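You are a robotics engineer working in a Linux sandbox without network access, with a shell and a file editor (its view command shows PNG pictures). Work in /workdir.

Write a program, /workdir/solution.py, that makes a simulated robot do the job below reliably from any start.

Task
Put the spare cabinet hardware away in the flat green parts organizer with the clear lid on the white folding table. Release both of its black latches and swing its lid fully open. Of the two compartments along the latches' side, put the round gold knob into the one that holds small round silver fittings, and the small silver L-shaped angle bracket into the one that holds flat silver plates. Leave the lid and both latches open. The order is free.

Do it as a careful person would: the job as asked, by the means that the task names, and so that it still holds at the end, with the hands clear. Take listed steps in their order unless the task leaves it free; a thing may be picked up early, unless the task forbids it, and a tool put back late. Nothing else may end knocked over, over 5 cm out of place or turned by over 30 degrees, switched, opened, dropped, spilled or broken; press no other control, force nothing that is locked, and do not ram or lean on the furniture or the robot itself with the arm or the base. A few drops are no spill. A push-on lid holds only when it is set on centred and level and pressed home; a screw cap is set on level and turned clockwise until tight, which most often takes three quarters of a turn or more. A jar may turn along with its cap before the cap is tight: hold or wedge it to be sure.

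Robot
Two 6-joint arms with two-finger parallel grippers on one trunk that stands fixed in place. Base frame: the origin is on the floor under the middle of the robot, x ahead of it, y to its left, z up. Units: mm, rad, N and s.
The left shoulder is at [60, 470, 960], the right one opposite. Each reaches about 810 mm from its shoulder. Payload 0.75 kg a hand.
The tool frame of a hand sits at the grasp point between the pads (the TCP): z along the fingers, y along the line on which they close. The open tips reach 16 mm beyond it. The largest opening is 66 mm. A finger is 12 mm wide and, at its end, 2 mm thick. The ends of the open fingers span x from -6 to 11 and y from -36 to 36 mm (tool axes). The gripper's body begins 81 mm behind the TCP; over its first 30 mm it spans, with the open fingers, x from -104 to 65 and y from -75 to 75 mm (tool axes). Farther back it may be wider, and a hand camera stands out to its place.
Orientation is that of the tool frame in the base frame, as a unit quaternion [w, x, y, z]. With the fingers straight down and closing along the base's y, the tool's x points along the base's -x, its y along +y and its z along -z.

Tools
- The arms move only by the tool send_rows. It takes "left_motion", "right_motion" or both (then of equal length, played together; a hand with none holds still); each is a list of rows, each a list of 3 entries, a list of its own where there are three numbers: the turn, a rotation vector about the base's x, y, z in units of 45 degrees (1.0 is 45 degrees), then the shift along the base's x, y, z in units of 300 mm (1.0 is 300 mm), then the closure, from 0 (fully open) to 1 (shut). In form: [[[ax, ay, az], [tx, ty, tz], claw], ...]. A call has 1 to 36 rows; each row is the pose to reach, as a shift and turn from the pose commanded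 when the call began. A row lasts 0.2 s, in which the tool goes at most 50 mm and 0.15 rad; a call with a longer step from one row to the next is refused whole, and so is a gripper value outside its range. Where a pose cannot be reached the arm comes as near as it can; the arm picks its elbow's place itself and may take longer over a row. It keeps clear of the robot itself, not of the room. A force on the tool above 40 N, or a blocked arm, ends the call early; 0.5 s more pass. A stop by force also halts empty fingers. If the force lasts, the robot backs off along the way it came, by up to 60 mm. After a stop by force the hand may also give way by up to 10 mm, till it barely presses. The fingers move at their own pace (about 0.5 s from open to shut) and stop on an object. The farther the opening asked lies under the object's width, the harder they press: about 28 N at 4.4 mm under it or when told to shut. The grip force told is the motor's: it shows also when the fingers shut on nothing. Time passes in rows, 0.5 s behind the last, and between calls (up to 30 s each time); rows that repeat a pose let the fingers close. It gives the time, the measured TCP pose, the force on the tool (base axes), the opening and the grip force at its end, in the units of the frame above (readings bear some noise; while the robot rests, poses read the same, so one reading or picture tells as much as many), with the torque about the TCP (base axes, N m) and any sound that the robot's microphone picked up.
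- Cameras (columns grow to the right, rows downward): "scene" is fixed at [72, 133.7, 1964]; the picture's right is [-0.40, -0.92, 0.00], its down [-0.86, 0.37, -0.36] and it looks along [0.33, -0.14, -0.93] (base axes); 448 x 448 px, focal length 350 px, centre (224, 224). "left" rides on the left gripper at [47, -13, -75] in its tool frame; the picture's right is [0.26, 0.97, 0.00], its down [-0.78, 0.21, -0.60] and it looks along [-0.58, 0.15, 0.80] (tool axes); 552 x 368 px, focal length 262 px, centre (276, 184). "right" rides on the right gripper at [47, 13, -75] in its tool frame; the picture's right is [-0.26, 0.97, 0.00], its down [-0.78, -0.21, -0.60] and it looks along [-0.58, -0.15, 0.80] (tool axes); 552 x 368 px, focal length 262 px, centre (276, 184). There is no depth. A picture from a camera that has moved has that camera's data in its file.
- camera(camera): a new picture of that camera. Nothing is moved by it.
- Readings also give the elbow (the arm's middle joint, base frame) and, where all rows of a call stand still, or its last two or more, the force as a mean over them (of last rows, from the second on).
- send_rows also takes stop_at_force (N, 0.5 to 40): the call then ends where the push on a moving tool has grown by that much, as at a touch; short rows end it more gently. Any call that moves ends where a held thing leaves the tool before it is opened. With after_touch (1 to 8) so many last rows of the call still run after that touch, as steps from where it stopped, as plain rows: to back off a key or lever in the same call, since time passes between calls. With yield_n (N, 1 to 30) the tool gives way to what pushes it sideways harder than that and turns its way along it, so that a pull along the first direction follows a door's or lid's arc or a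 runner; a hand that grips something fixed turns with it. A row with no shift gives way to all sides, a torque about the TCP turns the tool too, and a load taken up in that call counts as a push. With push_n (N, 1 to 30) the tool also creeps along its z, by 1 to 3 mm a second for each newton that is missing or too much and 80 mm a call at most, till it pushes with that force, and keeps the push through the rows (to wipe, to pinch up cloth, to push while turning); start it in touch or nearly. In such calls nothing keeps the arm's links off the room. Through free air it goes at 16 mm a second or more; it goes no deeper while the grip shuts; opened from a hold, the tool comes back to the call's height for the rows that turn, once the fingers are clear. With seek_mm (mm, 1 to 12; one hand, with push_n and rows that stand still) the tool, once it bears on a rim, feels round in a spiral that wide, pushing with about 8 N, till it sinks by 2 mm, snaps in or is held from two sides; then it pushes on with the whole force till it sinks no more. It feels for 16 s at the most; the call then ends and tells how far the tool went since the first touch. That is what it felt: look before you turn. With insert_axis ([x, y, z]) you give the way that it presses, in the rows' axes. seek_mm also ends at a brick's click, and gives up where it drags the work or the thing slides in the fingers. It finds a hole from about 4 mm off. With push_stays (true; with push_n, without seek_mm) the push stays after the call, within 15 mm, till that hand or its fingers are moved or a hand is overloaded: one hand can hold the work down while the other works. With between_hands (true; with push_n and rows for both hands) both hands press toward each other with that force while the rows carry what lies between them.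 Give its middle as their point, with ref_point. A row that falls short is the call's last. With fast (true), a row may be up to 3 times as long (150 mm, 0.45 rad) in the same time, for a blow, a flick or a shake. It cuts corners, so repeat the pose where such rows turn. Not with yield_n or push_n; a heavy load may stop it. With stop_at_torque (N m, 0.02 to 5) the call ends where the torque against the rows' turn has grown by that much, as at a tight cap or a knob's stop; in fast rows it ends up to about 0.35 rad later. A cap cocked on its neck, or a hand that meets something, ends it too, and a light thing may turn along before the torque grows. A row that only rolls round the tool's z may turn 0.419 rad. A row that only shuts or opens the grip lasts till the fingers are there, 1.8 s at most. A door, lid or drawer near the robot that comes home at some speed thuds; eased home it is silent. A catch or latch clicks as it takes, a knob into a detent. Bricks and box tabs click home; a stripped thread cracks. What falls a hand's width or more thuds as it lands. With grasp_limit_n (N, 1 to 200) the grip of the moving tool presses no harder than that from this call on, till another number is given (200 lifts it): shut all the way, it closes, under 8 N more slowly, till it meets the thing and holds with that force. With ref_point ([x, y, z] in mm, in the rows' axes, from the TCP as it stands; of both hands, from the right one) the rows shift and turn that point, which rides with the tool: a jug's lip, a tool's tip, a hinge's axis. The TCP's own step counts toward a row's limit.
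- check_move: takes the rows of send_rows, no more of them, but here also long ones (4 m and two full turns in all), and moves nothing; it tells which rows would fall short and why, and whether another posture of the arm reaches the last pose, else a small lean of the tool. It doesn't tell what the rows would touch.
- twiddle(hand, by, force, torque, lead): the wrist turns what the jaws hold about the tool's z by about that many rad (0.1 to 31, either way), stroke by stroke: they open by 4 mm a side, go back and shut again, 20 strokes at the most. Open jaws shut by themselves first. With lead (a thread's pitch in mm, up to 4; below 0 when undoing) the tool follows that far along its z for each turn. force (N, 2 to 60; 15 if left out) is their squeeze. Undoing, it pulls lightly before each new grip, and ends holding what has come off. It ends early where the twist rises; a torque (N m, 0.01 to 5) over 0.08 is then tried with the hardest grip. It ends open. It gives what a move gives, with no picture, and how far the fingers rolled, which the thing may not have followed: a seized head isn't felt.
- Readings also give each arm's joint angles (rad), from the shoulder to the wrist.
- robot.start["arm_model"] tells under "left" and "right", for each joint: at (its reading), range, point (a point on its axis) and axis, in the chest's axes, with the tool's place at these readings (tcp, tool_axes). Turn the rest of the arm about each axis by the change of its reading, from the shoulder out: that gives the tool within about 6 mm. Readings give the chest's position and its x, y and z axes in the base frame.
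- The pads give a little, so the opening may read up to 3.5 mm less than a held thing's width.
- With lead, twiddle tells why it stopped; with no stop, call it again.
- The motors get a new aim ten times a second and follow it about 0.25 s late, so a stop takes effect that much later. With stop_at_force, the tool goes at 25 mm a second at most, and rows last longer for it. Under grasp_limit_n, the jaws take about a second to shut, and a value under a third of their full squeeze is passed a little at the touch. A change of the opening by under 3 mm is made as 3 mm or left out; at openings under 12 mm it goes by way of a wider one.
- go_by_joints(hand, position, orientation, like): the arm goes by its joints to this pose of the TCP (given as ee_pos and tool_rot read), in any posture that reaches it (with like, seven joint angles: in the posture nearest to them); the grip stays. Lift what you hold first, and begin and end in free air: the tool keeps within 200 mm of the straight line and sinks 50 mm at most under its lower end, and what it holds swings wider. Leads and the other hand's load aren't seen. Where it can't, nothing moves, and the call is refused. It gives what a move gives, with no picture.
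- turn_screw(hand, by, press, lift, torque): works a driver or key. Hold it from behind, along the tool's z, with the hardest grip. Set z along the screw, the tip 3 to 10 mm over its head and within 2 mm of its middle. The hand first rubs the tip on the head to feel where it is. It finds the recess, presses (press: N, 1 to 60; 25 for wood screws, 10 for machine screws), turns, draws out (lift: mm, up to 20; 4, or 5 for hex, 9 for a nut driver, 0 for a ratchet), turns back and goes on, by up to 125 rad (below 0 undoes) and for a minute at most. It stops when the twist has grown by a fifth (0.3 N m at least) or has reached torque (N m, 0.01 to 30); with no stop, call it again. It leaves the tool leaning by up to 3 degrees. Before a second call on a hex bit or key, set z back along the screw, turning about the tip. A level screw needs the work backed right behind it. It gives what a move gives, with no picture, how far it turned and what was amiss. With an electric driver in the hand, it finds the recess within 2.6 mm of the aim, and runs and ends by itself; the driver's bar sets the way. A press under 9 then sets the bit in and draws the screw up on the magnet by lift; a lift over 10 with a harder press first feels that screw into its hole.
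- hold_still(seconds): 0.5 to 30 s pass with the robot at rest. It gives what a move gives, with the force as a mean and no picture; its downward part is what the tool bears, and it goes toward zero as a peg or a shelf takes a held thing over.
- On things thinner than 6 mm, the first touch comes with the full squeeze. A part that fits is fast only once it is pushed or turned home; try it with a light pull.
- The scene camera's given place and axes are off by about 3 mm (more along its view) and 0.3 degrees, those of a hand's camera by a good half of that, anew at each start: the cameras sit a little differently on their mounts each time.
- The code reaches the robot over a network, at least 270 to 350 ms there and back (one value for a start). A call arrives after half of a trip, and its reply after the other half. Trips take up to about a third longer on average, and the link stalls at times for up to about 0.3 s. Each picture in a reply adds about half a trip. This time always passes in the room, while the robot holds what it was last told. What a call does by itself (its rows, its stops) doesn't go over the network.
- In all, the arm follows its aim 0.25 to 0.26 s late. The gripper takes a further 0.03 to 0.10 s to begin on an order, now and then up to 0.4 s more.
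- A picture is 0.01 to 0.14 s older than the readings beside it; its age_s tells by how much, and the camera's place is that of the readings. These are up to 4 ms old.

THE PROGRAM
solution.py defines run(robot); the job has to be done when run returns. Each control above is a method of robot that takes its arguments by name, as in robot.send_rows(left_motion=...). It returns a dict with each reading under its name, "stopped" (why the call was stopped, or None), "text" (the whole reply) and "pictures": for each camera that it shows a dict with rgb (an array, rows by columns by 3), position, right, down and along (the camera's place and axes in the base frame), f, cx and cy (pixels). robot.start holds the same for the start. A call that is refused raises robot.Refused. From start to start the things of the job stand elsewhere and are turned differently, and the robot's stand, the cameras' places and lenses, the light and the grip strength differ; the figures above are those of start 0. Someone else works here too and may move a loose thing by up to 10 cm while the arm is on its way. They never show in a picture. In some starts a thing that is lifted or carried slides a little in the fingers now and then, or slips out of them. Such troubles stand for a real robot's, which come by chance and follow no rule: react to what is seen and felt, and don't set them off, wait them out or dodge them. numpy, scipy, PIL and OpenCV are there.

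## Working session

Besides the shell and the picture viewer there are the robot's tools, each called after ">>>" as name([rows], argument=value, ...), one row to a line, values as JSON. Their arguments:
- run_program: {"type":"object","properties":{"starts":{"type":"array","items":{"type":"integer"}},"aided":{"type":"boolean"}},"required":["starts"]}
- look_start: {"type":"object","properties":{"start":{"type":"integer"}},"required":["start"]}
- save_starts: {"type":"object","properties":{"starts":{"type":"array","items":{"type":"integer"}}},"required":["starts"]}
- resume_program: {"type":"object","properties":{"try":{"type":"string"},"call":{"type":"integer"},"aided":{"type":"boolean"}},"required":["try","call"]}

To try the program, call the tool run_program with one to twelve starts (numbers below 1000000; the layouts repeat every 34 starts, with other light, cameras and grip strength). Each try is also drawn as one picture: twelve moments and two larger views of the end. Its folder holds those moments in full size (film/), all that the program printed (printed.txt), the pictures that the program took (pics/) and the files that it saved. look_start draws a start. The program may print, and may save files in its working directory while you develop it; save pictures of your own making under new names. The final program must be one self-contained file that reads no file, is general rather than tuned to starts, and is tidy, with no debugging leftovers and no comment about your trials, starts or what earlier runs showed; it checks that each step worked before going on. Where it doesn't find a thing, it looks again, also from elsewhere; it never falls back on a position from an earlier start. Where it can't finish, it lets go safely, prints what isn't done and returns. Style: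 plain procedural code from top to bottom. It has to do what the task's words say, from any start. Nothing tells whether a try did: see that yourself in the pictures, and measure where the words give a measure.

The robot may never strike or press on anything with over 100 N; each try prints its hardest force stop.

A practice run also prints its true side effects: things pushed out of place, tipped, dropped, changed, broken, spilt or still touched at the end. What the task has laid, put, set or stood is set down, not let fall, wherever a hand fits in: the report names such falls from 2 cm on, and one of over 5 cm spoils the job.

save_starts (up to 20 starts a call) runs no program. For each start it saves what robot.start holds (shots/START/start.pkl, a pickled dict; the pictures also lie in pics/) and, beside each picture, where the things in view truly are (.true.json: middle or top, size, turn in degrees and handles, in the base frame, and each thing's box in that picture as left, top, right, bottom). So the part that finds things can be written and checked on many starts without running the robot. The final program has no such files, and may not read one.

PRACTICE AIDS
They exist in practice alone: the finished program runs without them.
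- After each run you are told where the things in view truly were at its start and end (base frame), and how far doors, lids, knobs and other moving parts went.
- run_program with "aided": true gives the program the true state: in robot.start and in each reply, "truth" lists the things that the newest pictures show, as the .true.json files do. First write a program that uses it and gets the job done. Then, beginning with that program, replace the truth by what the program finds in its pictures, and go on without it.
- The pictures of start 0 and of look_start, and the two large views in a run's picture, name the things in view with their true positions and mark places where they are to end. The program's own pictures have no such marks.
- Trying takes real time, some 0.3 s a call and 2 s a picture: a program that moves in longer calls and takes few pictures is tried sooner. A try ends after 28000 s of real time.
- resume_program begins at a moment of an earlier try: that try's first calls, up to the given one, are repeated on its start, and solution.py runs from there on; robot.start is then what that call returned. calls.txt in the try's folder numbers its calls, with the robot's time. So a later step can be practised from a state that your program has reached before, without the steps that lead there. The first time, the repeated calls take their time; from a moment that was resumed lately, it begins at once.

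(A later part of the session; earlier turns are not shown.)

>>> run_program(starts=[2070,2073,3063,3074,3077,3081,3084,3088,3091,3071], aided=true)

```text
start 2070: the program ran to its end; ended at 427 s after 254 calls; force stops 0; side effects: none; picture: runs/068_start2070/film.png
truly, at the start (base frame, mm): organizer left latch middle [524.0, 142.0, 957.0], turned to 0.0 degrees (shut 0.0, open 60.0); organizer right latch middle [396.0, 118.0, 957.0], turned to 0.0 degrees (shut 0.0, open 60.0); organizer lid middle [489.0, -25.0, 970.0], turned to -0.0 degrees (shut 0.0, open 105.0); brass cabinet knob middle [443.0, 210.0, 893.0], turned 14.0 degrees; angle bracket middle [355.0, 224.0, 900.0], turned 107.0 degrees; organizer's front left compartment top [532.0, 58.0, 884.0], turned -167.0 degrees; green parts cup middle [370.0, 460.0, 935.0], turned -90.0 degrees; impact driver middle [430.0, -300.0, 1018.0], turned 10.0 degrees; cam fitting middle [355.0, 475.0, 890.0], turned -95.0 degrees; cam fitting middle [354.0, 446.0, 890.0], turned -88.0 degrees; twist drill bit middle [350.0, -470.0, 884.0], turned -90.0 degrees; cam fitting middle [385.0, 475.0, 890.0], turned -93.0 degrees; cam fitting middle [386.0, 444.0, 890.0], turned -93.0 degrees; impact driver chuck middle [509.0, -286.0, 1071.0], turned to 0.0 degrees (shut 0.0, open 360.0); carpenter pencil middle [367.0, 380.0, 883.0], turned 0.0 degrees; lid middle [600.0, -490.0, 1120.0], turned -90.0 degrees
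truly, at the end (base frame, mm): organizer left latch middle [485.0, 193.0, 941.0], turned to 60.0 degrees (shut 0.0, open 60.0); organizer right latch middle [357.0, 166.0, 941.0], turned to 60.0 degrees (shut 0.0, open 60.0); organizer lid middle [505.0, -215.0, 1105.0], turned to 105.0 degrees (shut 0.0, open 105.0); brass cabinet knob middle [389.0, 61.0, 897.0], turned 51.0 degrees; organizer's front right compartment top [388.0, 59.0, 884.0], turned -166.0 degrees; angle bracket middle [495.0, 88.0, 907.0], turned -135.0 degrees; organizer's front left compartment top [500.0, 83.0, 884.0], turned -166.0 degrees; green parts cup middle [370.0, 460.0, 935.0], turned -90.0 degrees; twist drill bit middle [350.0, -470.0, 884.0], turned -90.0 degrees; plinth clip pack middle [450.0, 590.0, 896.0], turned 0.0 degrees; carpenter pencil middle [367.0, 380.0, 883.0], turned 0.0 degrees; impact driver middle [430.0, -300.0, 1018.0], turned 10.0 degrees; lid middle [600.0, -490.0, 1120.0], turned -90.0 degrees; cup hinge middle [400.0, 300.0, 888.0], turned -30.0 degrees; water bottle middle [600.0, -490.0, 1001.0], turned -90.0 degrees
truly, parts that move: organizer left latch turns from 0 (shut) to 60 (open) degrees: 0 at the start, 0 to 60 on the way, 60 at the end; organizer right latch turns from 0 (shut) to 60 (open) degrees: 0 at the start, 0 to 60 on the way, 60 at the end; organizer lid turns from 0 (shut) to 105 (open) degrees: -0 at the start, -0 to 105 on the way, 105 at the end; impact driver chuck turns from 0 (shut) to 360 (open) degrees: 0 at the start, 0 to 0 on the way, 0 at the end; open hinge carton front flap turns from 0 (shut) to 120 (open) degrees: 62 at the start, 61.4 to 62 on the way, 61.4 at the end; open hinge carton right flap turns from 0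 (shut) to 120 (open) degrees: 92 at the start, 92 to 92 on the way, 92 at the end
cpu 75 t 422

start 2073: the program ran to its end; ended at 367 s after 216 calls; force stops 0; side effects: none; picture: runs/068_start2073/film.png
truly, at the start (base frame, mm): organizer left latch middle [216.0, -57.0, 957.0], turned to 0.0 degrees (shut 0.0, open 60.0); organizer right latch middle [215.0, -187.0, 957.0], turned to 0.0 degrees (shut 0.0, open 60.0); organizer lid middle [373.0, -123.0, 970.0], turned to -0.0 degrees (shut 0.0, open 105.0); brass cabinet knob middle [360.0, 90.0, 893.0], turned 70.0 degrees; organizer's front right compartment top [299.0, -179.0, 884.0], turned -89.0 degrees; angle bracket middle [297.0, 46.0, 900.0], turned -91.0 degrees; organizer's front left compartment top [299.0, -65.0, 884.0], turned -89.0 degrees; impact driver middle [380.0, -400.0, 1018.0], turned 10.0 degrees; impact driver chuck middle [459.0, -386.0, 1071.0], turned to 0.0 degrees (shut 0.0, open 360.0); green parts cup middle [320.0, 360.0, 935.0], turned -90.0 degrees; impact driver battery middle [385.0, -399.0, 908.0], turned 10.0 degrees; lid middle [550.0, -590.0, 1120.0], turned -90.0 degrees; plinth clip pack middle [400.0, 490.0, 896.0], turned 0.0 degrees; cam fitting middle [305.0, 375.0, 890.0], turned -95.0 degrees; cam fitting middle [335.0, 375.0, 890.0], turned -93.0 degrees; twist drill bit middle [300.0, -570.0, 884.0], turned -90.0 degrees
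truly, at the end (base frame, mm): organizer left latch middle [218.0, -54.0, 941.0], turned to 60.0 degrees (shut 0.0, open 60.0); organizer right latch middle [217.0, -184.0, 941.0], turned to 60.0 degrees (shut 0.0, open 60.0); organizer lid middle [621.0, -122.0, 1105.0], turned to 105.0 degrees (shut 0.0, open 105.0); brass cabinet knob middle [328.0, -193.0, 897.0], turned -42.0 degrees; organizer's front right compartment top [328.0, -177.0, 884.0], turned -88.0 degrees; angle bracket middle [331.0, -55.0, 910.0], turned 0.0 degrees; organizer's front left compartment top [329.0, -63.0, 884.0], turned -88.0 degrees; impact driver direction switch middle [391.0, -402.0, 1039.0], slid to -0.0 (shut 0.0, open 7.0); impact driver middle [380.0, -400.0, 1018.0], turned 10.0 degrees; impact driver chuck middle [459.0, -386.0, 1071.0], turned to 0.0 degrees (shut 0.0, open 360.0); twist drill bit middle [300.0, -570.0, 884.0], turned -90.0 degrees; lid middle [550.0, -590.0, 1120.0], turned -90.0 degrees; green parts cup middle [320.0, 360.0, 935.0], turned -90.0 degrees; plinth clip pack middle [400.0, 490.0, 896.0], turned 0.0 degrees; impact driver battery middle [385.0, -399.0, 908.0], turned 10.0 degrees; cam fitting middle [305.0, 375.0, 890.0], turned -95.0 degrees
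truly, parts that move: organizer left latch turns from 0 (shut) to 60 (open) degrees: 0 at the start, 0 to 60 on the way, 60 at the end; organizer right latch turns from 0 (shut) to 60 (open) degrees: 0 at the start, 0 to 60 on the way, 60 at the end; organizer lid turns from 0 (shut) to 105 (open) degrees: -0 at the start, -0 to 105 on the way, 105 at the end; impact driver chuck turns from 0 (shut) to 360 (open) degrees: 0 at the start, 0 to 0 on the way, 0 at the end; impact driver direction switch slides from 0 (shut) to 7 (open) mm: 0 at the start, 0 to 0 on the way, -0 at the end; impact driver trigger slides from 0 (shut) to 8 (open) mm: -0 at the start, -0 to -0 on the way, -0 at the end
cpu 73 t 362

start 3063: the program ran to its end; ended at 1948 s after 582 calls; force stops 0; side effects: water bottle was pushed out of place; impact driver was pushed out of place; picture: runs/068_start3063/film.png
truly, at the start (base frame, mm): organizer left latch middle [600.0, -196.0, 957.0], turned to 0.0 degrees (shut 0.0, open 60.0); organizer right latch middle [518.0, -96.0, 957.0], turned to 0.0 degrees (shut 0.0, open 60.0); organizer lid middle [437.0, -246.0, 970.0], turned to -0.0 degrees (shut 0.0, open 105.0); brass cabinet knob middle [444.0, 15.0, 893.0], turned -28.0 degrees; angle bracket middle [345.0, 3.0, 900.0], turned -180.0 degrees; impact driver middle [430.0, -500.0, 1018.0], turned 10.0 degrees; impact driver chuck middle [509.0, -486.0, 1071.0], turned to 0.0 degrees (shut 0.0, open 360.0); impact driver battery middle [435.0, -499.0, 908.0], turned 10.0 degrees; door damper middle [390.0, -364.0, 891.0], turned 131.0 degrees; plinth clip pack middle [450.0, 390.0, 896.0], turned 0.0 degrees; green parts cup middle [370.0, 260.0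, 935.0], turned -90.0 degrees; fluted dowel middle [330.0, -291.0, 889.0], turned 134.0 degrees; door damper middle [439.0, -324.0, 891.0], turned 133.0 degrees; fluted dowel middle [301.0, -254.0, 889.0], turned 127.0 degrees; twist drill bit middle [350.0, -670.0, 884.0], turned -90.0 degrees; fluted dowel middle [378.0, -251.0, 889.0], turned 133.0 degrees
truly, at the end (base frame, mm): organizer left latch middle [579.0, -74.0, 941.0], turned to 60.0 degrees (shut 0.0, open 60.0); organizer right latch middle [464.0, -13.0, 941.0], turned to 60.0 degrees (shut 0.0, open 60.0); organizer lid middle [334.0, -397.0, 1106.0], turned to 103.6 degrees (shut 0.0, open 105.0); brass cabinet knob middle [425.0, -110.0, 897.0], turned -88.0 degrees; organizer's front right compartment top [419.0, -116.0, 884.0], turned 154.0 degrees; angle bracket middle [345.0, 3.0, 900.0], turned -180.0 degrees; organizer's front left compartment top [519.0, -169.0, 884.0], turned 154.0 degrees; twist drill bit middle [350.0, -670.0, 884.0], turned -90.0 degrees; impact driver battery middle [499.0, -595.0, 918.0], turned 60.0 degrees; impact driver battery release catch middle [529.0, -543.0, 918.0], turned to -0.0 degrees (shut 0.0, open 14.0); fluted dowel middle [296.0, -286.0, 889.0], turned 144.0 degrees; fluted dowel middle [340.0, -288.0, 889.0], turned 163.0 degrees; plinth clip pack middle [450.0, 390.0, 896.0], turned 0.0 degrees; door damper middle [444.0, -329.0, 891.0], turned 158.0 degrees; green parts cup middle [370.0, 260.0, 935.0], turned -90.0 degrees
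truly, parts that move: organizer left latch turns from 0 (shut) to 60 (open) degrees: 0 at the start, 0 to 60 on the way, 60 at the end; organizer right latch turns from 0 (shut) to 60 (open) degrees: 0 at the start, 0 to 60 on the way, 60 at the end; organizer lid turns from 0 (shut) to 105 (open) degrees: -0 at the start, -0 to 105 on the way, 103.6 at the end; impact driver chuck turns from 0 (shut) to 360 (open) degrees: 0 at the start, 0 to 0.1 on the way, 0.1 at the end; impact driver trigger slides from 0 (shut) to 8 (open) mm: -0 at the start, -0 to -0 on the way, -0 at the end; impact driver battery release catch turns from 0 (shut) to 14 (open) degrees: -0 at the start, -0 to -0 on the way, -0 at the end; impact driver direction switch slides from 0 (shut) to 7 (open) mm: 0 at the start, 0 to 0 on the way, -0 at the end; blue drill chuck turns from 0 (shut) to 360 (open) degrees: -0 at the start, -0 to -0 on the way, -0 at the end
Setback: the lid doesn't open.
Setback: no hand can bring the bracket to its compartment.
Setback: no hand can bring the bracket to its compartment.
Setback: no hand can bring the bracket to its compartment.
Not done: the bracket isn't put away.
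cpu 1199 t 1946

start 3074: the program ran to its end; ended at 486 s after 286 calls; force stops 0; side effects: none; picture: runs/068_start3074/film.png
truly, at the start (base frame, mm): organizer left latch middle [508.0, 108.0, 957.0], turned to 0.0 degrees (shut 0.0, open 60.0); organizer right latch middle [379.0, 120.0, 957.0], turned to 0.0 degrees (shut 0.0, open 60.0); organizer lid middle [429.0, -43.0, 970.0], turned to -0.0 degrees (shut 0.0, open 105.0); brass cabinet knob middle [394.0, 161.0, 893.0], turned -164.0 degrees; angle bracket middle [321.0, 160.0, 900.0], turned 175.0 degrees; organizer's front left compartment top [493.0, 26.0, 884.0], turned 177.0 degrees; impact driver middle [430.0, -350.0, 1018.0], turned 10.0 degrees; impact driver direction switch middle [441.0, -352.0, 1039.0], slid to 0.0 (shut 0.0, open 7.0); green parts cup middle [370.0, 410.0, 935.0], turned -90.0 degrees; impact driver chuck middle [509.0, -336.0, 1071.0], turned to 0.0 degrees (shut 0.0, open 360.0); cam fitting middle [355.0, 425.0, 890.0], turned -95.0 degrees; twist drill bit middle [350.0, -520.0, 884.0], turned -90.0 degrees; cam fitting middle [354.0, 396.0, 890.0], turned -88.0 degrees; cam fitting middle [385.0, 425.0, 890.0], turned -93.0 degrees; cam fitting middle [386.0, 394.0, 890.0], turned -93.0 degrees; impact driver battery middle [435.0, -349.0, 908.0], turned 10.0 degrees
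truly, at the end (base frame, mm): organizer left latch middle [448.0, 158.0, 941.0], turned to 60.0 degrees (shut 0.0, open 60.0); organizer right latch middle [319.0, 142.0, 941.0], turned to 60.0 degrees (shut 0.0, open 60.0); organizer lid middle [433.0, -251.0, 1105.0], turned to 105.0 degrees (shut 0.0, open 105.0); brass cabinet knob middle [337.0, 32.0, 897.0], turned -37.0 degrees; organizer's front right compartment top [340.0, 32.0, 884.0], turned -171.0 degrees; angle bracket middle [454.0, 53.0, 909.0], turned -139.0 degrees; organizer's front left compartment top [453.0, 46.0, 884.0], turned -171.0 degrees; impact driver middle [430.0, -350.0, 1018.0], turned 10.0 degrees; twist drill bit middle [350.0, -520.0, 884.0], turned -90.0 degrees; green parts cup middle [370.0, 410.0, 935.0], turned -90.0 degrees; cam fitting middle [355.0, 425.0, 890.0], turned -95.0 degrees; plinth clip pack middle [449.0, 541.0, 896.0], turned 1.0 degrees; cam fitting middle [385.0, 425.0, 890.0], turned -93.0 degrees; lid middle [600.0, -540.0, 1120.0], turned -90.0 degrees; cam fitting middle [354.0, 396.0, 890.0], turned -88.0 degrees; impact driver chuck middle [509.0, -336.0, 1071.0], turned to 0.0 degrees (shut 0.0, open 360.0)
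truly, parts that move: organizer left latch turns from 0 (shut) to 60 (open) degrees: 0 at the start, 0 to 60 on the way, 60 at the end; organizer right latch turns from 0 (shut) to 60 (open) degrees: 0 at the start, 0 to 60 on the way, 60 at the end; organizer lid turns from 0 (shut) to 105 (open) degrees: -0 at the start, -0 to 105 on the way, 105 at the end; impact driver direction switch slides from 0 (shut) to 7 (open) mm: 0 at the start, 0 to 0 on the way, 0 at the end; impact driver chuck turns from 0 (shut) to 360 (open) degrees: 0 at the start, 0 to 0 on the way, 0 at the end; impact driver battery release catch turns from 0 (shut) to 14 (open) degrees: -0 at the start, -0 to -0 on the way, -0 at the end; impact driver trigger slides from 0 (shut) to 8 (open) mm: -0 at the start, -0 to -0 on the way, -0 at the end; open hinge carton front flap turns from 0 (shut) to 120 (open) degrees: 61.9 at the start, 61.3 to 61.9 on the way, 61.3 at the end
cpu 91 t 481

start 3077: the program ran to its end; ended at 554 s after 318 calls; force stops 0; side effects: none; picture: runs/068_start3077/film.png
truly, at the start (base frame, mm): organizer left latch middle [482.0, 93.0, 957.0], turned to 0.0 degrees (shut 0.0, open 60.0); organizer right latch middle [368.0, 31.0, 957.0], turned to 0.0 degrees (shut 0.0, open 60.0); organizer lid middle [501.0, -77.0, 970.0], turned to -0.0 degrees (shut 0.0, open 105.0); brass cabinet knob middle [498.0, 171.0, 893.0], turned -72.0 degrees; angle bracket middle [392.0, 160.0, 900.0], turned 31.0 degrees; organizer's front left compartment top [515.0, 16.0, 884.0], turned -149.0 degrees; impact driver middle [480.0, -350.0, 1018.0], turned 10.0 degrees; impact driver direction switch middle [491.0, -352.0, 1039.0], slid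 to 0.0 (shut 0.0, open 7.0); green parts cup middle [420.0, 410.0, 935.0], turned -90.0 degrees; twist drill bit middle [400.0, -520.0, 884.0], turned -90.0 degrees; impact driver chuck middle [559.0, -336.0, 1071.0], turned to 0.0 degrees (shut 0.0, open 360.0); cam fitting middle [435.0, 425.0, 890.0], turned -93.0 degrees; carpenter pencil middle [417.0, 330.0, 883.0], turned 0.0 degrees; impact driver battery middle [485.0, -349.0, 908.0], turned 10.0 degrees; plinth clip pack middle [500.0, 540.0, 896.0], turned 0.0 degrees; lid middle [650.0, -540.0, 1120.0], turned -90.0 degrees
truly, at the end (base frame, mm): organizer left latch middle [488.0, 141.0, 941.0], turned to 60.0 degrees (shut 0.0, open 60.0); organizer right latch middle [362.0, 108.0, 941.0], turned to 60.0 degrees (shut 0.0, open 60.0); organizer lid middle [527.0, -264.0, 1106.0], turned to 104.0 degrees (shut 0.0, open 105.0); brass cabinet knob middle [392.0, 24.0, 897.0], turned 101.0 degrees; organizer's front right compartment top [398.0, 2.0, 884.0], turned -163.0 degrees; angle bracket middle [500.0, 26.0, 909.0], turned -134.0 degrees; organizer's front left compartment top [508.0, 31.0, 884.0], turned -163.0 degrees; twist drill bit middle [400.0, -520.0, 884.0], turned -90.0 degrees; green parts cup middle [420.0, 410.0, 935.0], turned -90.0 degrees; impact driver middle [480.0, -350.0, 1018.0], turned 10.0 degrees; plinth clip pack middle [500.0, 540.0, 896.0], turned 0.0 degrees; impact driver chuck middle [559.0, -336.0, 1071.0], turned to 0.0 degrees (shut 0.0, open 360.0); lid middle [650.0, -540.0, 1120.0], turned -90.0 degrees; carpenter pencil middle [418.0, 330.0, 883.0], turned 0.0 degrees; impact driver battery middle [485.0, -349.0, 908.0], turned 10.0 degrees
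truly, parts that move: organizer left latch turns from 0 (shut) to 60 (open) degrees: 0 at the start, 0 to 60 on the way, 60 at the end; organizer right latch turns from 0 (shut) to 60 (open) degrees: 0 at the start, 0 to 60 on the way, 60 at the end; organizer lid turns from 0 (shut) to 105 (open) degrees: -0 at the start, -0 to 104 on the way, 104 at the end; impact driver direction switch slides from 0 (shut) to 7 (open) mm: 0 at the start, 0 to 0 on the way, 0 at the end; impact driver chuck turns from 0 (shut) to 360 (open) degrees: 0 at the start, 0 to 0 on the way, 0 at the end; open hinge carton front flap turns from 0 (shut) to 120 (open) degrees: 62 at the start, 61.3 to 62 on the way, 61.3 at the end; open hinge carton right flap turns from 0 (shut) to 120 (open) degrees: 92 at the start, 92 to 92.1 on the way, 92.1 at the end; impact driver trigger slides from 0 (shut) to 8 (open) mm: -0 at the start, -0 to -0 on the way, -0 at the end
cpu 135 t 549

start 3081: the program ran to its end; ended at 529 s after 289 calls; force stops 0; side effects: none; picture: runs/068_start3081/film.png
truly, at the start (base frame, mm): organizer left latch middle [556.0, 70.0, 957.0], turned to 0.0 degrees (shut 0.0, open 60.0); organizer right latch middle [426.0, 79.0, 957.0], turned to 0.0 degrees (shut 0.0, open 60.0); organizer lid middle [480.0, -83.0, 970.0], turned to -0.0 degrees (shut 0.0, open 105.0); brass cabinet knob middle [513.0, 168.0, 893.0], turned -27.0 degrees; organizer's front right compartment top [428.0, -5.0, 884.0], turned 178.0 degrees; angle bracket middle [454.0, 129.0, 900.0], turned -143.0 degrees; organizer's front left compartment top [542.0, -13.0, 884.0], turned 178.0 degrees; impact driver middle [480.0, -350.0, 1018.0], turned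 10.0 degrees; impact driver direction switch middle [491.0, -352.0, 1039.0], slid to 0.0 (shut 0.0, open 7.0); green parts cup middle [420.0, 410.0, 935.0], turned -90.0 degrees; twist drill bit middle [400.0, -520.0, 884.0], turned -90.0 degrees; cam fitting middle [435.0, 425.0, 890.0], turned -93.0 degrees; impact driver chuck middle [559.0, -336.0, 1071.0], turned to 0.0 degrees (shut 0.0, open 360.0); cam fitting middle [436.0, 394.0, 890.0], turned -93.0 degrees; carpenter pencil middle [417.0, 330.0, 883.0], turned 0.0 degrees; impact driver battery middle [485.0, -349.0, 908.0], turned 10.0 degrees
truly, at the end (base frame, mm): organizer left latch middle [515.0, 112.0, 941.0], turned to 60.0 degrees (shut 0.0, open 60.0); organizer right latch middle [385.0, 100.0, 941.0], turned to 60.0 degrees (shut 0.0, open 60.0); organizer lid middle [485.0, -296.0, 1105.0], turned to 105.0 degrees (shut 0.0, open 105.0); brass cabinet knob middle [416.0, -8.0, 897.0], turned 164.0 degrees; organizer's front right compartment top [403.0, -10.0, 884.0], turned -173.0 degrees; angle bracket middle [507.0, -1.0, 907.0], turned -152.0 degrees; organizer's front left compartment top [516.0, 0.0, 884.0], turned -173.0 degrees; twist drill bit middle [400.0, -520.0, 884.0], turned -90.0 degrees; impact driver middle [480.0, -350.0, 1018.0], turned 10.0 degrees; impact driver chuck middle [559.0, -336.0, 1071.0], turned to 0.0 degrees (shut 0.0, open 360.0); lid middle [650.0, -540.0, 1120.0], turned -90.0 degrees; carpenter pencil middle [417.0, 330.0, 883.0], turned 0.0 degrees; impact driver battery middle [485.0, -349.0, 908.0], turned 10.0 degrees
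truly, parts that move: organizer left latch turns from 0 (shut) to 60 (open) degrees: 0 at the start, 0 to 60 on the way, 60 at the end; organizer right latch turns from 0 (shut) to 60 (open) degrees: 0 at the start, 0 to 60 on the way, 60 at the end; organizer lid turns from 0 (shut) to 105 (open) degrees: -0 at the start, -0 to 105 on the way, 105 at the end; impact driver direction switch slides from 0 (shut) to 7 (open) mm: 0 at the start, 0 to 0 on the way, 0 at the end; impact driver chuck turns from 0 (shut) to 360 (open) degrees: 0 at the start, 0 to 0 on the way, 0 at the end; impact driver battery release catch turns from 0 (shut) to 14 (open) degrees: -0 at the start, -0 to -0 on the way, -0 at the end; impact driver trigger slides from 0 (shut) to 8 (open) mm: -0 at the start, -0 to -0 on the way, -0 at the end
cpu 124 t 524

start 3084: the program ran to its end; ended at 681 s after 365 calls; force stops 0; side effects: none; picture: runs/068_start3084/film.png
truly, at the start (base frame, mm): organizer left latch middle [445.0, -142.0, 957.0], turned to 0.0 degrees (shut 0.0, open 60.0); organizer right latch middle [575.0, -130.0, 957.0], turned to 0.0 degrees (shut 0.0, open 60.0); organizer lid middle [495.0, 21.0, 970.0], turned to -0.0 degrees (shut 0.0, open 105.0); brass cabinet knob middle [496.0, 242.0, 893.0], turned 1.0 degrees; organizer's front right compartment top [559.0, -47.0, 884.0], turned 7.0 degrees; angle bracket middle [372.0, 261.0, 900.0], turned 149.0 degrees; organizer's front left compartment top [445.0, -58.0, 884.0], turned 7.0 degrees; green parts cup middle [420.0, 510.0, 935.0], turned -90.0 degrees; twist drill bit middle [400.0, -420.0, 884.0], turned -90.0 degrees; cam fitting middle [436.0, 494.0, 890.0], turned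 -93.0 degrees; carpenter pencil middle [417.0, 430.0, 883.0], turned 0.0 degrees; cam fitting middle [435.0, 525.0, 890.0], turned -93.0 degrees; impact driver middle [480.0, -250.0, 1018.0], turned 10.0 degrees; impact driver direction switch middle [491.0, -252.0, 1039.0], slid to 0.0 (shut 0.0, open 7.0); cup hinge middle [450.0, 350.0, 888.0], turned -30.0 degrees; impact driver chuck middle [559.0, -236.0, 1071.0], turned to 0.0 degrees (shut 0.0, open 360.0)
truly, at the end (base frame, mm): organizer left latch middle [360.0, -135.0, 941.0], turned to 60.0 degrees (shut 0.0, open 60.0); organizer right latch middle [486.0, -167.0, 941.0], turned to 60.0 degrees (shut 0.0, open 60.0); organizer lid middle [523.0, 240.0, 1105.0], turned to 105.0 degrees (shut 0.0, open 105.0); brass cabinet knob middle [501.0, -53.0, 897.0], turned 91.0 degrees; organizer's front right compartment top [505.0, -57.0, 884.0], turned -12.0 degrees; angle bracket middle [391.0, -33.0, 907.0], turned -145.0 degrees; organizer's front left compartment top [395.0, -29.0, 884.0], turned -12.0 degrees; green parts cup middle [420.0, 510.0, 935.0], turned -90.0 degrees; twist drill bit middle [400.0, -420.0, 884.0], turned -90.0 degrees; carpenter pencil middle [417.0, 430.0, 883.0], turned 0.0 degrees; plinth clip pack middle [500.0, 640.0, 896.0], turned 0.0 degrees; impact driver middle [480.0, -250.0, 1018.0], turned 10.0 degrees; cup hinge middle [450.0, 350.0, 888.0], turned -30.0 degrees; impact driver direction switch middle [491.0, -252.0, 1039.0], slid to 0.0 (shut 0.0, open 7.0)
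truly, parts that move: organizer left latch turns from 0 (shut) to 60 (open) degrees: 0 at the start, 0 to 60 on the way, 60 at the end; organizer right latch turns from 0 (shut) to 60 (open) degrees: 0 at the start, 0 to 60 on the way, 60 at the end; organizer lid turns from 0 (shut) to 105 (open) degrees: -0 at the start, -0 to 105 on the way, 105 at the end; impact driver direction switch slides from 0 (shut) to 7 (open) mm: 0 at the start, 0 to 0 on the way, 0 at the end; impact driver chuck turns from 0 (shut) to 360 (open) degrees: 0 at the start, 0 to 0 on the way, 0 at the end; impact driver battery release catch turns from 0 (shut) to 14 (open) degrees: -0 at the start, -0 to -0 on the way, -0 at the end; impact driver trigger slides from 0 (shut) to 8 (open) mm: -0 at the start, -0 to -0 on the way, -0 at the end; open hinge carton front flap turns from 0 (shut) to 120 (open) degrees: 61.9 at the start, 61.2 to 61.9 on the way, 61.2 at the end
cpu 153 t 675

start 3088: the program ran to its end; ended at 586 s after 311 calls; force stops 1, the hardest at 40 N; side effects: brass cabinet knob was let fall 2 cm into its place; picture: runs/068_start3088/film.png
truly, at the start (base frame, mm): organizer left latch middle [454.0, -121.0, 957.0], turned to 0.0 degrees (shut 0.0, open 60.0); organizer right latch middle [583.0, -107.0, 957.0], turned to 0.0 degrees (shut 0.0, open 60.0); organizer lid middle [501.0, 43.0, 970.0], turned to -0.0 degrees (shut 0.0, open 105.0); brass cabinet knob middle [505.0, 304.0, 893.0], turned 104.0 degrees; organizer's front right compartment top [566.0, -24.0, 884.0], turned 8.0 degrees; angle bracket middle [445.0, 302.0, 900.0], turned 10.0 degrees; organizer's front left compartment top [453.0, -37.0, 884.0], turned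 8.0 degrees; green parts cup middle [470.0, 560.0, 935.0], turned -90.0 degrees; carpenter pencil middle [467.0, 480.0, 883.0], turned 0.0 degrees; twist drill bit middle [450.0, -370.0, 884.0], turned -90.0 degrees; cup hinge middle [500.0, 400.0, 888.0], turned -30.0 degrees; impact driver middle [530.0, -200.0, 1018.0], turned 10.0 degrees; plinth clip pack middle [550.0, 690.0, 896.0], turned 0.0 degrees; impact driver chuck middle [609.0, -186.0, 1071.0], turned to 0.0 degrees (shut 0.0, open 360.0); hinge pack middle [640.0, 452.0, 893.0], turned 1.0 degrees; hinge pack middle [660.0, 475.0, 919.0], turned 9.0 degrees
truly, at the end (base frame, mm): organizer left latch middle [364.0, -102.0, 941.0], turned to 60.0 degrees (shut 0.0, open 60.0); organizer right latch middle [491.0, -132.0, 941.0], turned to 60.0 degrees (shut 0.0, open 60.0); organizer lid middle [521.0, 275.0, 1105.0], turned to 104.9 degrees (shut 0.0, open 105.0); brass cabinet knob middle [525.0, -28.0, 897.0], turned 175.0 degrees; organizer's front right compartment top [509.0, -22.0, 884.0], turned -11.0 degrees; angle bracket middle [402.0, 7.0, 910.0], turned 27.0 degrees; organizer's front left compartment top [398.0, 4.0, 884.0], turned -11.0 degrees; twist drill bit middle [450.0, -370.0, 884.0], turned -90.0 degrees; cup hinge middle [500.0, 400.0, 888.0], turned -30.0 degrees
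truly, parts that move: organizer left latch turns from 0 (shut) to 60 (open) degrees: 0 at the start, 0 to 60 on the way, 60 at the end; organizer right latch turns from 0 (shut) to 60 (open) degrees: 0 at the start, 0 to 60 on the way, 60 at the end; organizer lid turns from 0 (shut) to 105 (open) degrees: -0 at the start, -0 to 105 on the way, 104.9 at the end; impact driver chuck turns from 0 (shut) to 360 (open) degrees: 0 at the start, 0 to 0 on the way, 0 at the end; impact driver battery release catch turns from 0 (shut) to 14 (open) degrees: -0 at the start, -0 to -0 on the way, -0 at the end; impact driver trigger slides from 0 (shut) to 8 (open) mm: -0 at the start, -0 to -0 on the way, -0 at the end; impact driver direction switch slides from 0 (shut) to 7 (open) mm: 0 at the start, 0 to 0 on the way, 0 at the end
cpu 153 t 582

start 3091: the program ran to its end; ended at 482 s after 270 calls; force stops 0; side effects: none; picture: runs/068_start3091/film.png
truly, at the start (base frame, mm): organizer left latch middle [578.0, 95.0, 957.0], turned to 0.0 degrees (shut 0.0, open 60.0); organizer right latch middle [449.0, 110.0, 957.0], turned to 0.0 degrees (shut 0.0, open 60.0); organizer lid middle [495.0, -54.0, 970.0], turned to -0.0 degrees (shut 0.0, open 105.0); brass cabinet knob middle [540.0, 213.0, 893.0], turned -149.0 degrees; angle bracket middle [465.0, 208.0, 900.0], turned 131.0 degrees; green parts cup middle [470.0, 460.0, 935.0], turned -90.0 degrees; twist drill bit middle [450.0, -470.0, 884.0], turned -90.0 degrees; impact driver middle [530.0, -300.0, 1018.0], turned 10.0 degrees; cam fitting middle [485.0, 475.0, 890.0], turned -93.0 degrees; cam fitting middle [486.0, 444.0, 890.0], turned -93.0 degrees; carpenter pencil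 middle [467.0, 380.0, 883.0], turned 0.0 degrees; impact driver chuck middle [609.0, -286.0, 1071.0], turned to 0.0 degrees (shut 0.0, open 360.0); cup hinge middle [500.0, 300.0, 888.0], turned -30.0 degrees; plinth clip pack middle [550.0, 590.0, 896.0], turned 0.0 degrees; impact driver battery middle [535.0, -299.0, 908.0], turned 10.0 degrees; lid middle [700.0, -490.0, 1120.0], turned -90.0 degrees
truly, at the end (base frame, mm): organizer left latch middle [506.0, 164.0, 941.0], turned to 60.0 degrees (shut 0.0, open 60.0); organizer right latch middle [377.0, 146.0, 941.0], turned to 60.0 degrees (shut 0.0, open 60.0); organizer lid middle [498.0, -243.0, 1106.0], turned to 104.5 degrees (shut 0.0, open 105.0); brass cabinet knob middle [392.0, 39.0, 897.0], turned -43.0 degrees; organizer's front right compartment top [401.0, 37.0, 884.0], turned -170.0 degrees; angle bracket middle [499.0, 55.0, 907.0], turned -120.0 degrees; organizer's front left compartment top [514.0, 53.0, 884.0], turned -170.0 degrees; green parts cup middle [470.0, 460.0, 935.0], turned -90.0 degrees; twist drill bit middle [450.0, -470.0, 884.0], turned -90.0 degrees; carpenter pencil middle [467.0, 380.0, 883.0], turned 0.0 degrees; impact driver middle [530.0, -300.0, 1018.0], turned 10.0 degrees; plinth clip pack middle [550.0, 590.0, 896.0], turned 0.0 degrees
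truly, parts that move: organizer left latch turns from 0 (shut) to 60 (open) degrees: 0 at the start, 0 to 60 on the way, 60 at the end; organizer right latch turns from 0 (shut) to 60 (open) degrees: 0 at the start, 0 to 60 on the way, 60 at the end; organizer lid turns from 0 (shut) to 105 (open) degrees: -0 at the start, -0 to 104.5 on the way, 104.5 at the end; impact driver chuck turns from 0 (shut) to 360 (open) degrees: 0 at the start, 0 to 0 on the way, 0 at the end; open hinge carton front flap turns from 0 (shut) to 120 (open) degrees: 62 at the start, 62 to 62 on the way, 62 at the end; open hinge carton right flap turns from 0 (shut) to 120 (open) degrees: 92 at the start, 92 to 92 on the way, 92 at the end
cpu 94 t 476

start 3071: the program ran to its end; ended at 638 s after 321 calls; force stops 0; side effects: none; picture: runs/068_start3071/film.png
truly, at the start (base frame, mm): organizer left latch middle [328.0, -107.0, 957.0], turned to 0.0 degrees (shut 0.0, open 60.0); organizer right latch middle [457.0, -117.0, 957.0], turned to 0.0 degrees (shut 0.0, open 60.0); organizer lid middle [406.0, 45.0, 970.0], turned to -0.0 degrees (shut 0.0, open 105.0); brass cabinet knob middle [382.0, 277.0, 893.0], turned -122.0 degrees; organizer's front right compartment top [456.0, -33.0, 884.0], turned -3.0 degrees; angle bracket middle [311.0, 272.0, 900.0], turned 131.0 degrees; organizer's front left compartment top [343.0, -24.0, 884.0], turned -3.0 degrees; green parts cup middle [320.0, 510.0, 935.0], turned -90.0 degrees; lid middle [550.0, -440.0, 1120.0], turned -90.0 degrees; impact driver middle [380.0, -250.0, 1018.0], turned 10.0 degrees; cam fitting middle [304.0, 496.0, 890.0], turned -88.0 degrees; cam fitting middle [336.0, 494.0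, 890.0], turned -93.0 degrees; cam fitting middle [305.0, 525.0, 890.0], turned -95.0 degrees; cam fitting middle [335.0, 525.0, 890.0], turned -93.0 degrees; carpenter pencil middle [317.0, 430.0, 883.0], turned 0.0 degrees; twist drill bit middle [300.0, -420.0, 884.0], turned -90.0 degrees
truly, at the end (base frame, mm): organizer left latch middle [306.0, -137.0, 941.0], turned to 60.0 degrees (shut 0.0, open 60.0); organizer right latch middle [436.0, -133.0, 941.0], turned to 60.0 degrees (shut 0.0, open 60.0); organizer lid middle [360.0, 269.0, 1105.0], turned to 105.0 degrees (shut 0.0, open 105.0); brass cabinet knob middle [419.0, -17.0, 897.0], turned -23.0 degrees; organizer's front right compartment top [425.0, -22.0, 884.0], turned 3.0 degrees; angle bracket middle [314.0, -31.0, 907.0], turned -145.0 degrees; organizer's front left compartment top [311.0, -25.0, 884.0], turned 3.0 degrees; green parts cup middle [320.0, 510.0, 935.0], turned -90.0 degrees; cam fitting middle [305.0, 525.0, 890.0], turned -95.0 degrees; cam fitting middle [304.0, 496.0, 890.0], turned -88.0 degrees; cam fitting middle [335.0, 525.0, 890.0], turned -93.0 degrees; cam fitting middle [336.0, 494.0, 890.0], turned -93.0 degrees; twist drill bit middle [300.0, -420.0, 884.0], turned -90.0 degrees; carpenter pencil middle [317.0, 430.0, 883.0], turned 0.0 degrees; impact driver middle [380.0, -250.0, 1018.0], turned 10.0 degrees; cup hinge middle [350.0, 350.0, 888.0], turned -30.0 degrees
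truly, parts that move: organizer left latch turns from 0 (shut) to 60 (open) degrees: 0 at the start, 0 to 60 on the way, 60 at the end; organizer right latch turns from 0 (shut) to 60 (open) degrees: 0 at the start, 0 to 60 on the way, 60 at the end; organizer lid turns from 0 (shut) to 105 (open) degrees: -0 at the start, -0 to 105 on the way, 105 at the end; impact driver chuck turns from 0 (shut) to 360 (open) degrees: 0 at the start, 0 to 0 on the way, 0 at the end; open hinge carton front flap turns from 0 (shut) to 120 (open) degrees: 62 at the start, 61.2 to 62 on the way, 61.2 at the end; impact driver battery release catch turns from 0 (shut) to 14 (open) degrees: -0 at the start, -0 to -0 on the way, -0 at the end; impact driver direction switch slides from 0 (shut) to 7 (open) mm: 0 at the start, 0 to 0 on the way, 0 at the end; impact driver trigger slides from 0 (shut) to 8 (open) mm: -0 at the start, -0 to -0 on the way, -0 at the end
cpu 179 t 632
```

```bash
cd /workdir; grep -n -v -E "^\s+(sight|angles|above|spot|leg|lid angle)|^(set|pressed|lean|open|eased|shut|in|pried|drag|dragged) " runs/068_start3063/log.txt | cut -c1-150 | sed -E 's/ +/ /g' | head -120
```

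```text
3: organizer 42553.52 [0.87, 0.29]
5: silver 0.31 0.05
24: best pose 115.90 [-5. 32.5 0. ] 50.00
25: delivery knob 38.80
26: delivery bracket 200
28: better place bracket 78.78 [359. 72. 880.] [ 23.5 18.8 26.3 18. 27.3 200. 37.8 16.8]
29: best pose inf [-0.2 -0.2 0. ] 0.03
30: slide left [0. 0. 0.] 0.00
31: delivery bracket 200
33: better place bracket 78.80 [359. 72. 880.] [ 23.5 18.8 26.3 18. 27.3 200. 37.8 16.8]
34: best pose inf [-0.2 -0.2 0. ] 0.06
35: slide left [0. 0. 0.] 0.00
36: delivery bracket 200
38: better place bracket 78.71 [359. 72. 880.] [ 23.5 18.8 26.3 18. 27.3 200. 37.8 16.8]
39: best pose inf [-0.1 0.1 0. ] 0.08
40: slide left [0. 0. 0.] 0.00
41: delivery bracket 200
43: better place bracket 78.79 [359. 72. 880.] [ 23.5 18.8 26.3 18. 27.3 200. 37.8 16.8]
44: best pose inf [-0.2 -0.2 0. ] 0.10
45: slide left [0. 0. 0.] 0.00
46: delivery bracket 200
48: better place bracket 78.77 [359. 72. 880.] [ 23.5 18.8 26.3 18. 27.3 200. 37.8 16.8]
49: best pose inf [-0.2 -0.3 0. ] 0.10
50: slide left [0. 0. 0.] 0.00
51: slide left [-4.8 32.8 0. ] 49.90
56: TRUE left latch 0 right latch 0 lid -0 moved [-25.4 36.5] 14.6
57: slide left [18.7 -6.6 0. ] 34.89
62: TRUE left latch 0 right latch 0 lid -0 moved [26.7 19.6] 23.4
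63: slide left [-23.4 26.3 0. ] 26.15
68: TRUE left latch 0 right latch 0 lid -0 moved [-28.7 39.1] 39.7
69: slide left [ 14.6 -14.8 0. ] 8.86
74: TRUE left latch 0 right latch 0 lid -0 moved [ 2. 34.4] 43.8
75: slide left [-5. 6.4 0. ] 5.24
80: TRUE left latch 0 right latch 0 lid -0 moved [-10. 35.] 47.3
81: slide left [ 3.4 -1.3 0. ] 1.94
82: spread 1 right 2.64 7.00
90: TRUE left latch 0 right latch 28 lid -0 moved [-10.8 35.7] 47.3
96: TRUE left latch 0 right latch 32 lid -0 moved [-10.8 35.7] 47.3
100: latch 1 30.00
101: spread 1 right 1.73 8.60
105: TRUE left latch 0 right latch 49 lid -0 moved [-12.8 31. ] 47.8
106: TRUE left latch 0 right latch 48 lid -0 moved [-13.9 30.7] 48.4
109: latch 1 50.00
110: spread 1 right 1.79 8.60
114: TRUE left latch 0 right latch 60 lid -0 moved [-13.9 30.7] 48.4
115: TRUE left latch 0 right latch 60 lid -0 moved [-12.7 29.6] 47.8
118: latch 1 60.00
119: spread -1 right 14.96 25.90
128: TRUE left latch 28 right latch 60 lid -0 moved [-12.7 29.6] 47.8
135: TRUE left latch 29 right latch 60 lid -0 moved [-12.1 30.4] 47.8
139: latch -1 30.00
140: spread -1 right 11.69 25.90
144: TRUE left latch 49 right latch 60 lid -0 moved [-19.1 25.6] 47.3
145: TRUE left latch 47 right latch 60 lid -0 moved [-19.7 24.8] 47.3
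148: latch -1 55.00
157: best pose 75.33 [ 3.9 31.9 0. ] 50.00
158: delivery knob 35.53
159: delivery bracket 200
161: better place bracket 83.08 [359. 72. 880.] [ 20.6 18.2 23.3 22.2 24.7 200. 38. 17.3]
162: best pose inf [-17.8 19.7 0. ] 48.20
163: slide left [0. 0. 0.] 0.00
164: delivery bracket 200
166: better place bracket 82.98 [359. 72. 880.] [ 20.6 18.2 23.3 22.2 24.7 200. 38. 17.3]
167: best pose inf [-17.7 19.6 0. ] 48.26
168: slide left [0. 0. 0.] 0.00
169: delivery bracket 200
171: better place bracket 83.04 [359. 72. 880.] [ 20.6 18.2 23.3 22.2 24.7 200. 38. 17.3]
172: best pose inf [-17.6 19.9 0. ] 48.25
173: slide left [0. 0. 0.] 0.00
174: delivery bracket 200
176: better place bracket 83.06 [359. 72. 880.] [ 20.6 18.2 23.3 22.2 24.7 200. 38. 17.3]
177: best pose inf [-17.6 19.9 0. ] 48.22
178: slide left [0. 0. 0.] 0.00
179: delivery bracket 200
181: better place bracket 83.08 [359. 72. 880.] [ 20.6 18.2 23.3 22.2 24.7 200. 38. 17.3]
182: best pose inf [-17.8 19.5 0. ] 48.22
183: slide left [0. 0. 0.] 0.00
184: slide left [23.7 -8. 0. ] 1.78
189: TRUE left latch 47 right latch 60 lid -0 moved [-1.8 32.5] 50.1
190: slide left [5.6 0.2 0. ] -0.79
195: TRUE left latch 47 right latch 60 lid -0 moved [ 0.2 34.7] 49.0
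196: slide left [ 2.4 -0.1 0. ] 0.15
197: lift left 17.38
200:to tab left t 598.2 tip [180.5 -4.5 985.7] F [-0.2, 1.6, -6.7] w 66.0 
201:to tab left t 599.5 tip [168. -4.9 961.1] F [-19.9, 18.0, -1.2] w 66.0 
202:to tab left t 600.5 tip [169.4 2.7 961.5] F [23.3, -16.3, 3.8] w 66.0 
203:to tab left t 603.9 tip [158.4 4.9 961.1] F [-16.6, 15.6, 0.3] w 66.0 
204:to tab left t 607.0 tip [156.9 -1.3 956. ] F [19.1, -13.9, 3.1] w 66.0 
205: TRUE left latch 60 right latch 60 lid -0 moved [-4.2 24.2] 50.7
206:pinch left t 611.6 tip [157.9 0.9 954.3] F [3.3, -0.8, -2.4] w 0.0 
207: TRUE left latch 59 right latch 60 lid -0 moved [-7.7 23.1] 50.7
213: check latch -1 55.00
214: check latch 1 60.00
221: best pose 77.06 [-5.6 18.9 0. ] 51.50
222: delivery knob 29.66
223: delivery bracket 200
225: better place bracket 74.05 [359. 72. 880.] [28.5 31.1 26.3 13.5 28.5 31.1 26.3 13.5]
226: best pose inf [-5.7 18.9 0. ] 51.51
227: slide left [0. 0. 0.] 0.00
228: delivery bracket 200
230: better place bracket 74.12 [359. 72. 880.] [28.5 31.1 26.3 13.5 28.5 31.1 26.3 13.5]
231: best pose inf [-5.6 18.8 0. ] 51.53
232: slide left [0. 0. 0.] 0.00
233: delivery bracket 200
235: better place bracket 74.06 [359. 72. 880.] [28.5 31.1 26.3 13.5 28.5 31.1 26.3 13.5]
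236: best pose inf [-5.5 18.9 0. ] 51.51
237: slide left [0. 0. 0.] 0.00
238: delivery bracket 200
240: better place bracket 74.06 [359. 72. 880.] [28.5 31.1 26.3 13.5 28.5 31.1 26.3 13.5]
241: best pose inf [-5.5 18.7 0. ] 51.54
242: slide left [0. 0. 0.] 0.00
243: delivery bracket 200
245: better place bracket 74.02 [359. 72. 880.] [28.5 31.1 26.3 13.5 28.5 31.1 26.3 13.5]
246: best pose inf [-5.4 19. 0. ] 51.54
247: slide left [0. 0. 0.] 0.00
248: slide left [-0.2 0.1 0. ] -0.04
249: lift left 20.30
252:to tab left t 768.5 tip [185.9 2.9 974. ] F [12.1, -14.6, -2.5] w 66.0 
253:to tab left t 771.7 tip [168.5 7.4 964.3] F [12.8, -14.3, -1.0] w 65.6 
254:to tab left t 774.8 tip [166.3 -3.2 965.4] F [12.4, -18.0, 1.8] w 66.0 
```

```bash
cd /workdir && grep -n -B8 -A6 "stopped" runs/068_start3088/log.txt | cut -c1-170 | sed -E 's/ +/ /g'
```

```text
(no output)
```

```bash
cd /workdir; ls; ls runs/068_start3063 | head -80; wc -l src/*; wc -l runs/068_start3063/log.txt
```

```text
dev
mk
mkfinal
pics
runs
shots
solution.py
src
start0
calls.txt
film
film.png
latch099.pkl
latch108.pkl
latch117.pkl
latch138.pkl
latch147.pkl
log.txt
pics
place027.pkl
place032.pkl
place037.pkl
place042.pkl
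place047.pkl
place160.pkl
place165.pkl
place170.pkl
place175.pkl
place180.pkl
place224.pkl
place229.pkl
place234.pkl
place239.pkl
place244.pkl
place394.pkl
place399.pkl
place404.pkl
place591.pkl
place596.pkl
place601.pkl
place631.pkl
place636.pkl
place641.pkl
printed.txt
solution.py
spot011.pkl
spot012.pkl
spot018.pkl
spot153.pkl
spot154.pkl
spot218.pkl
spot219.pkl
spot305.pkl
spot306.pkl
spot374.pkl
spot375.pkl
spot387.pkl
spot411.pkl
spot412.pkl
spot418.pkl
spot425.pkl
spot429.pkl
spot430.pkl
spot436.pkl
spot442.pkl
spot448.pkl
spot454.pkl
spot460.pkl
spot466.pkl
spot469.pkl
spot473.pkl
spot477.pkl
spot478.pkl
spot484.pkl
spot490.pkl
spot496.pkl
spot502.pkl
spot508.pkl
spot514.pkl
spot520.pkl
spot526.pkl
spot531.pkl
spot535.pkl
spot539.pkl
spot540.pkl
spot546.pkl
spot552.pkl
spot558.pkl
spot564.pkl
   356 src/1_core.py
   310 src/2_see.py
   146 src/3_plan.py
    49 src/4_act.py
   168 src/5_look.py
   188 src/6_latch.py
   204 src/7_lid.py
   305 src/8_carry.py
   375 src/9a_room.py
   161 src/9b_main.py
    69 src/x_aid.py
    56 src/x_off.py
  2387 total
709 runs/068_start3063/log.txt
```

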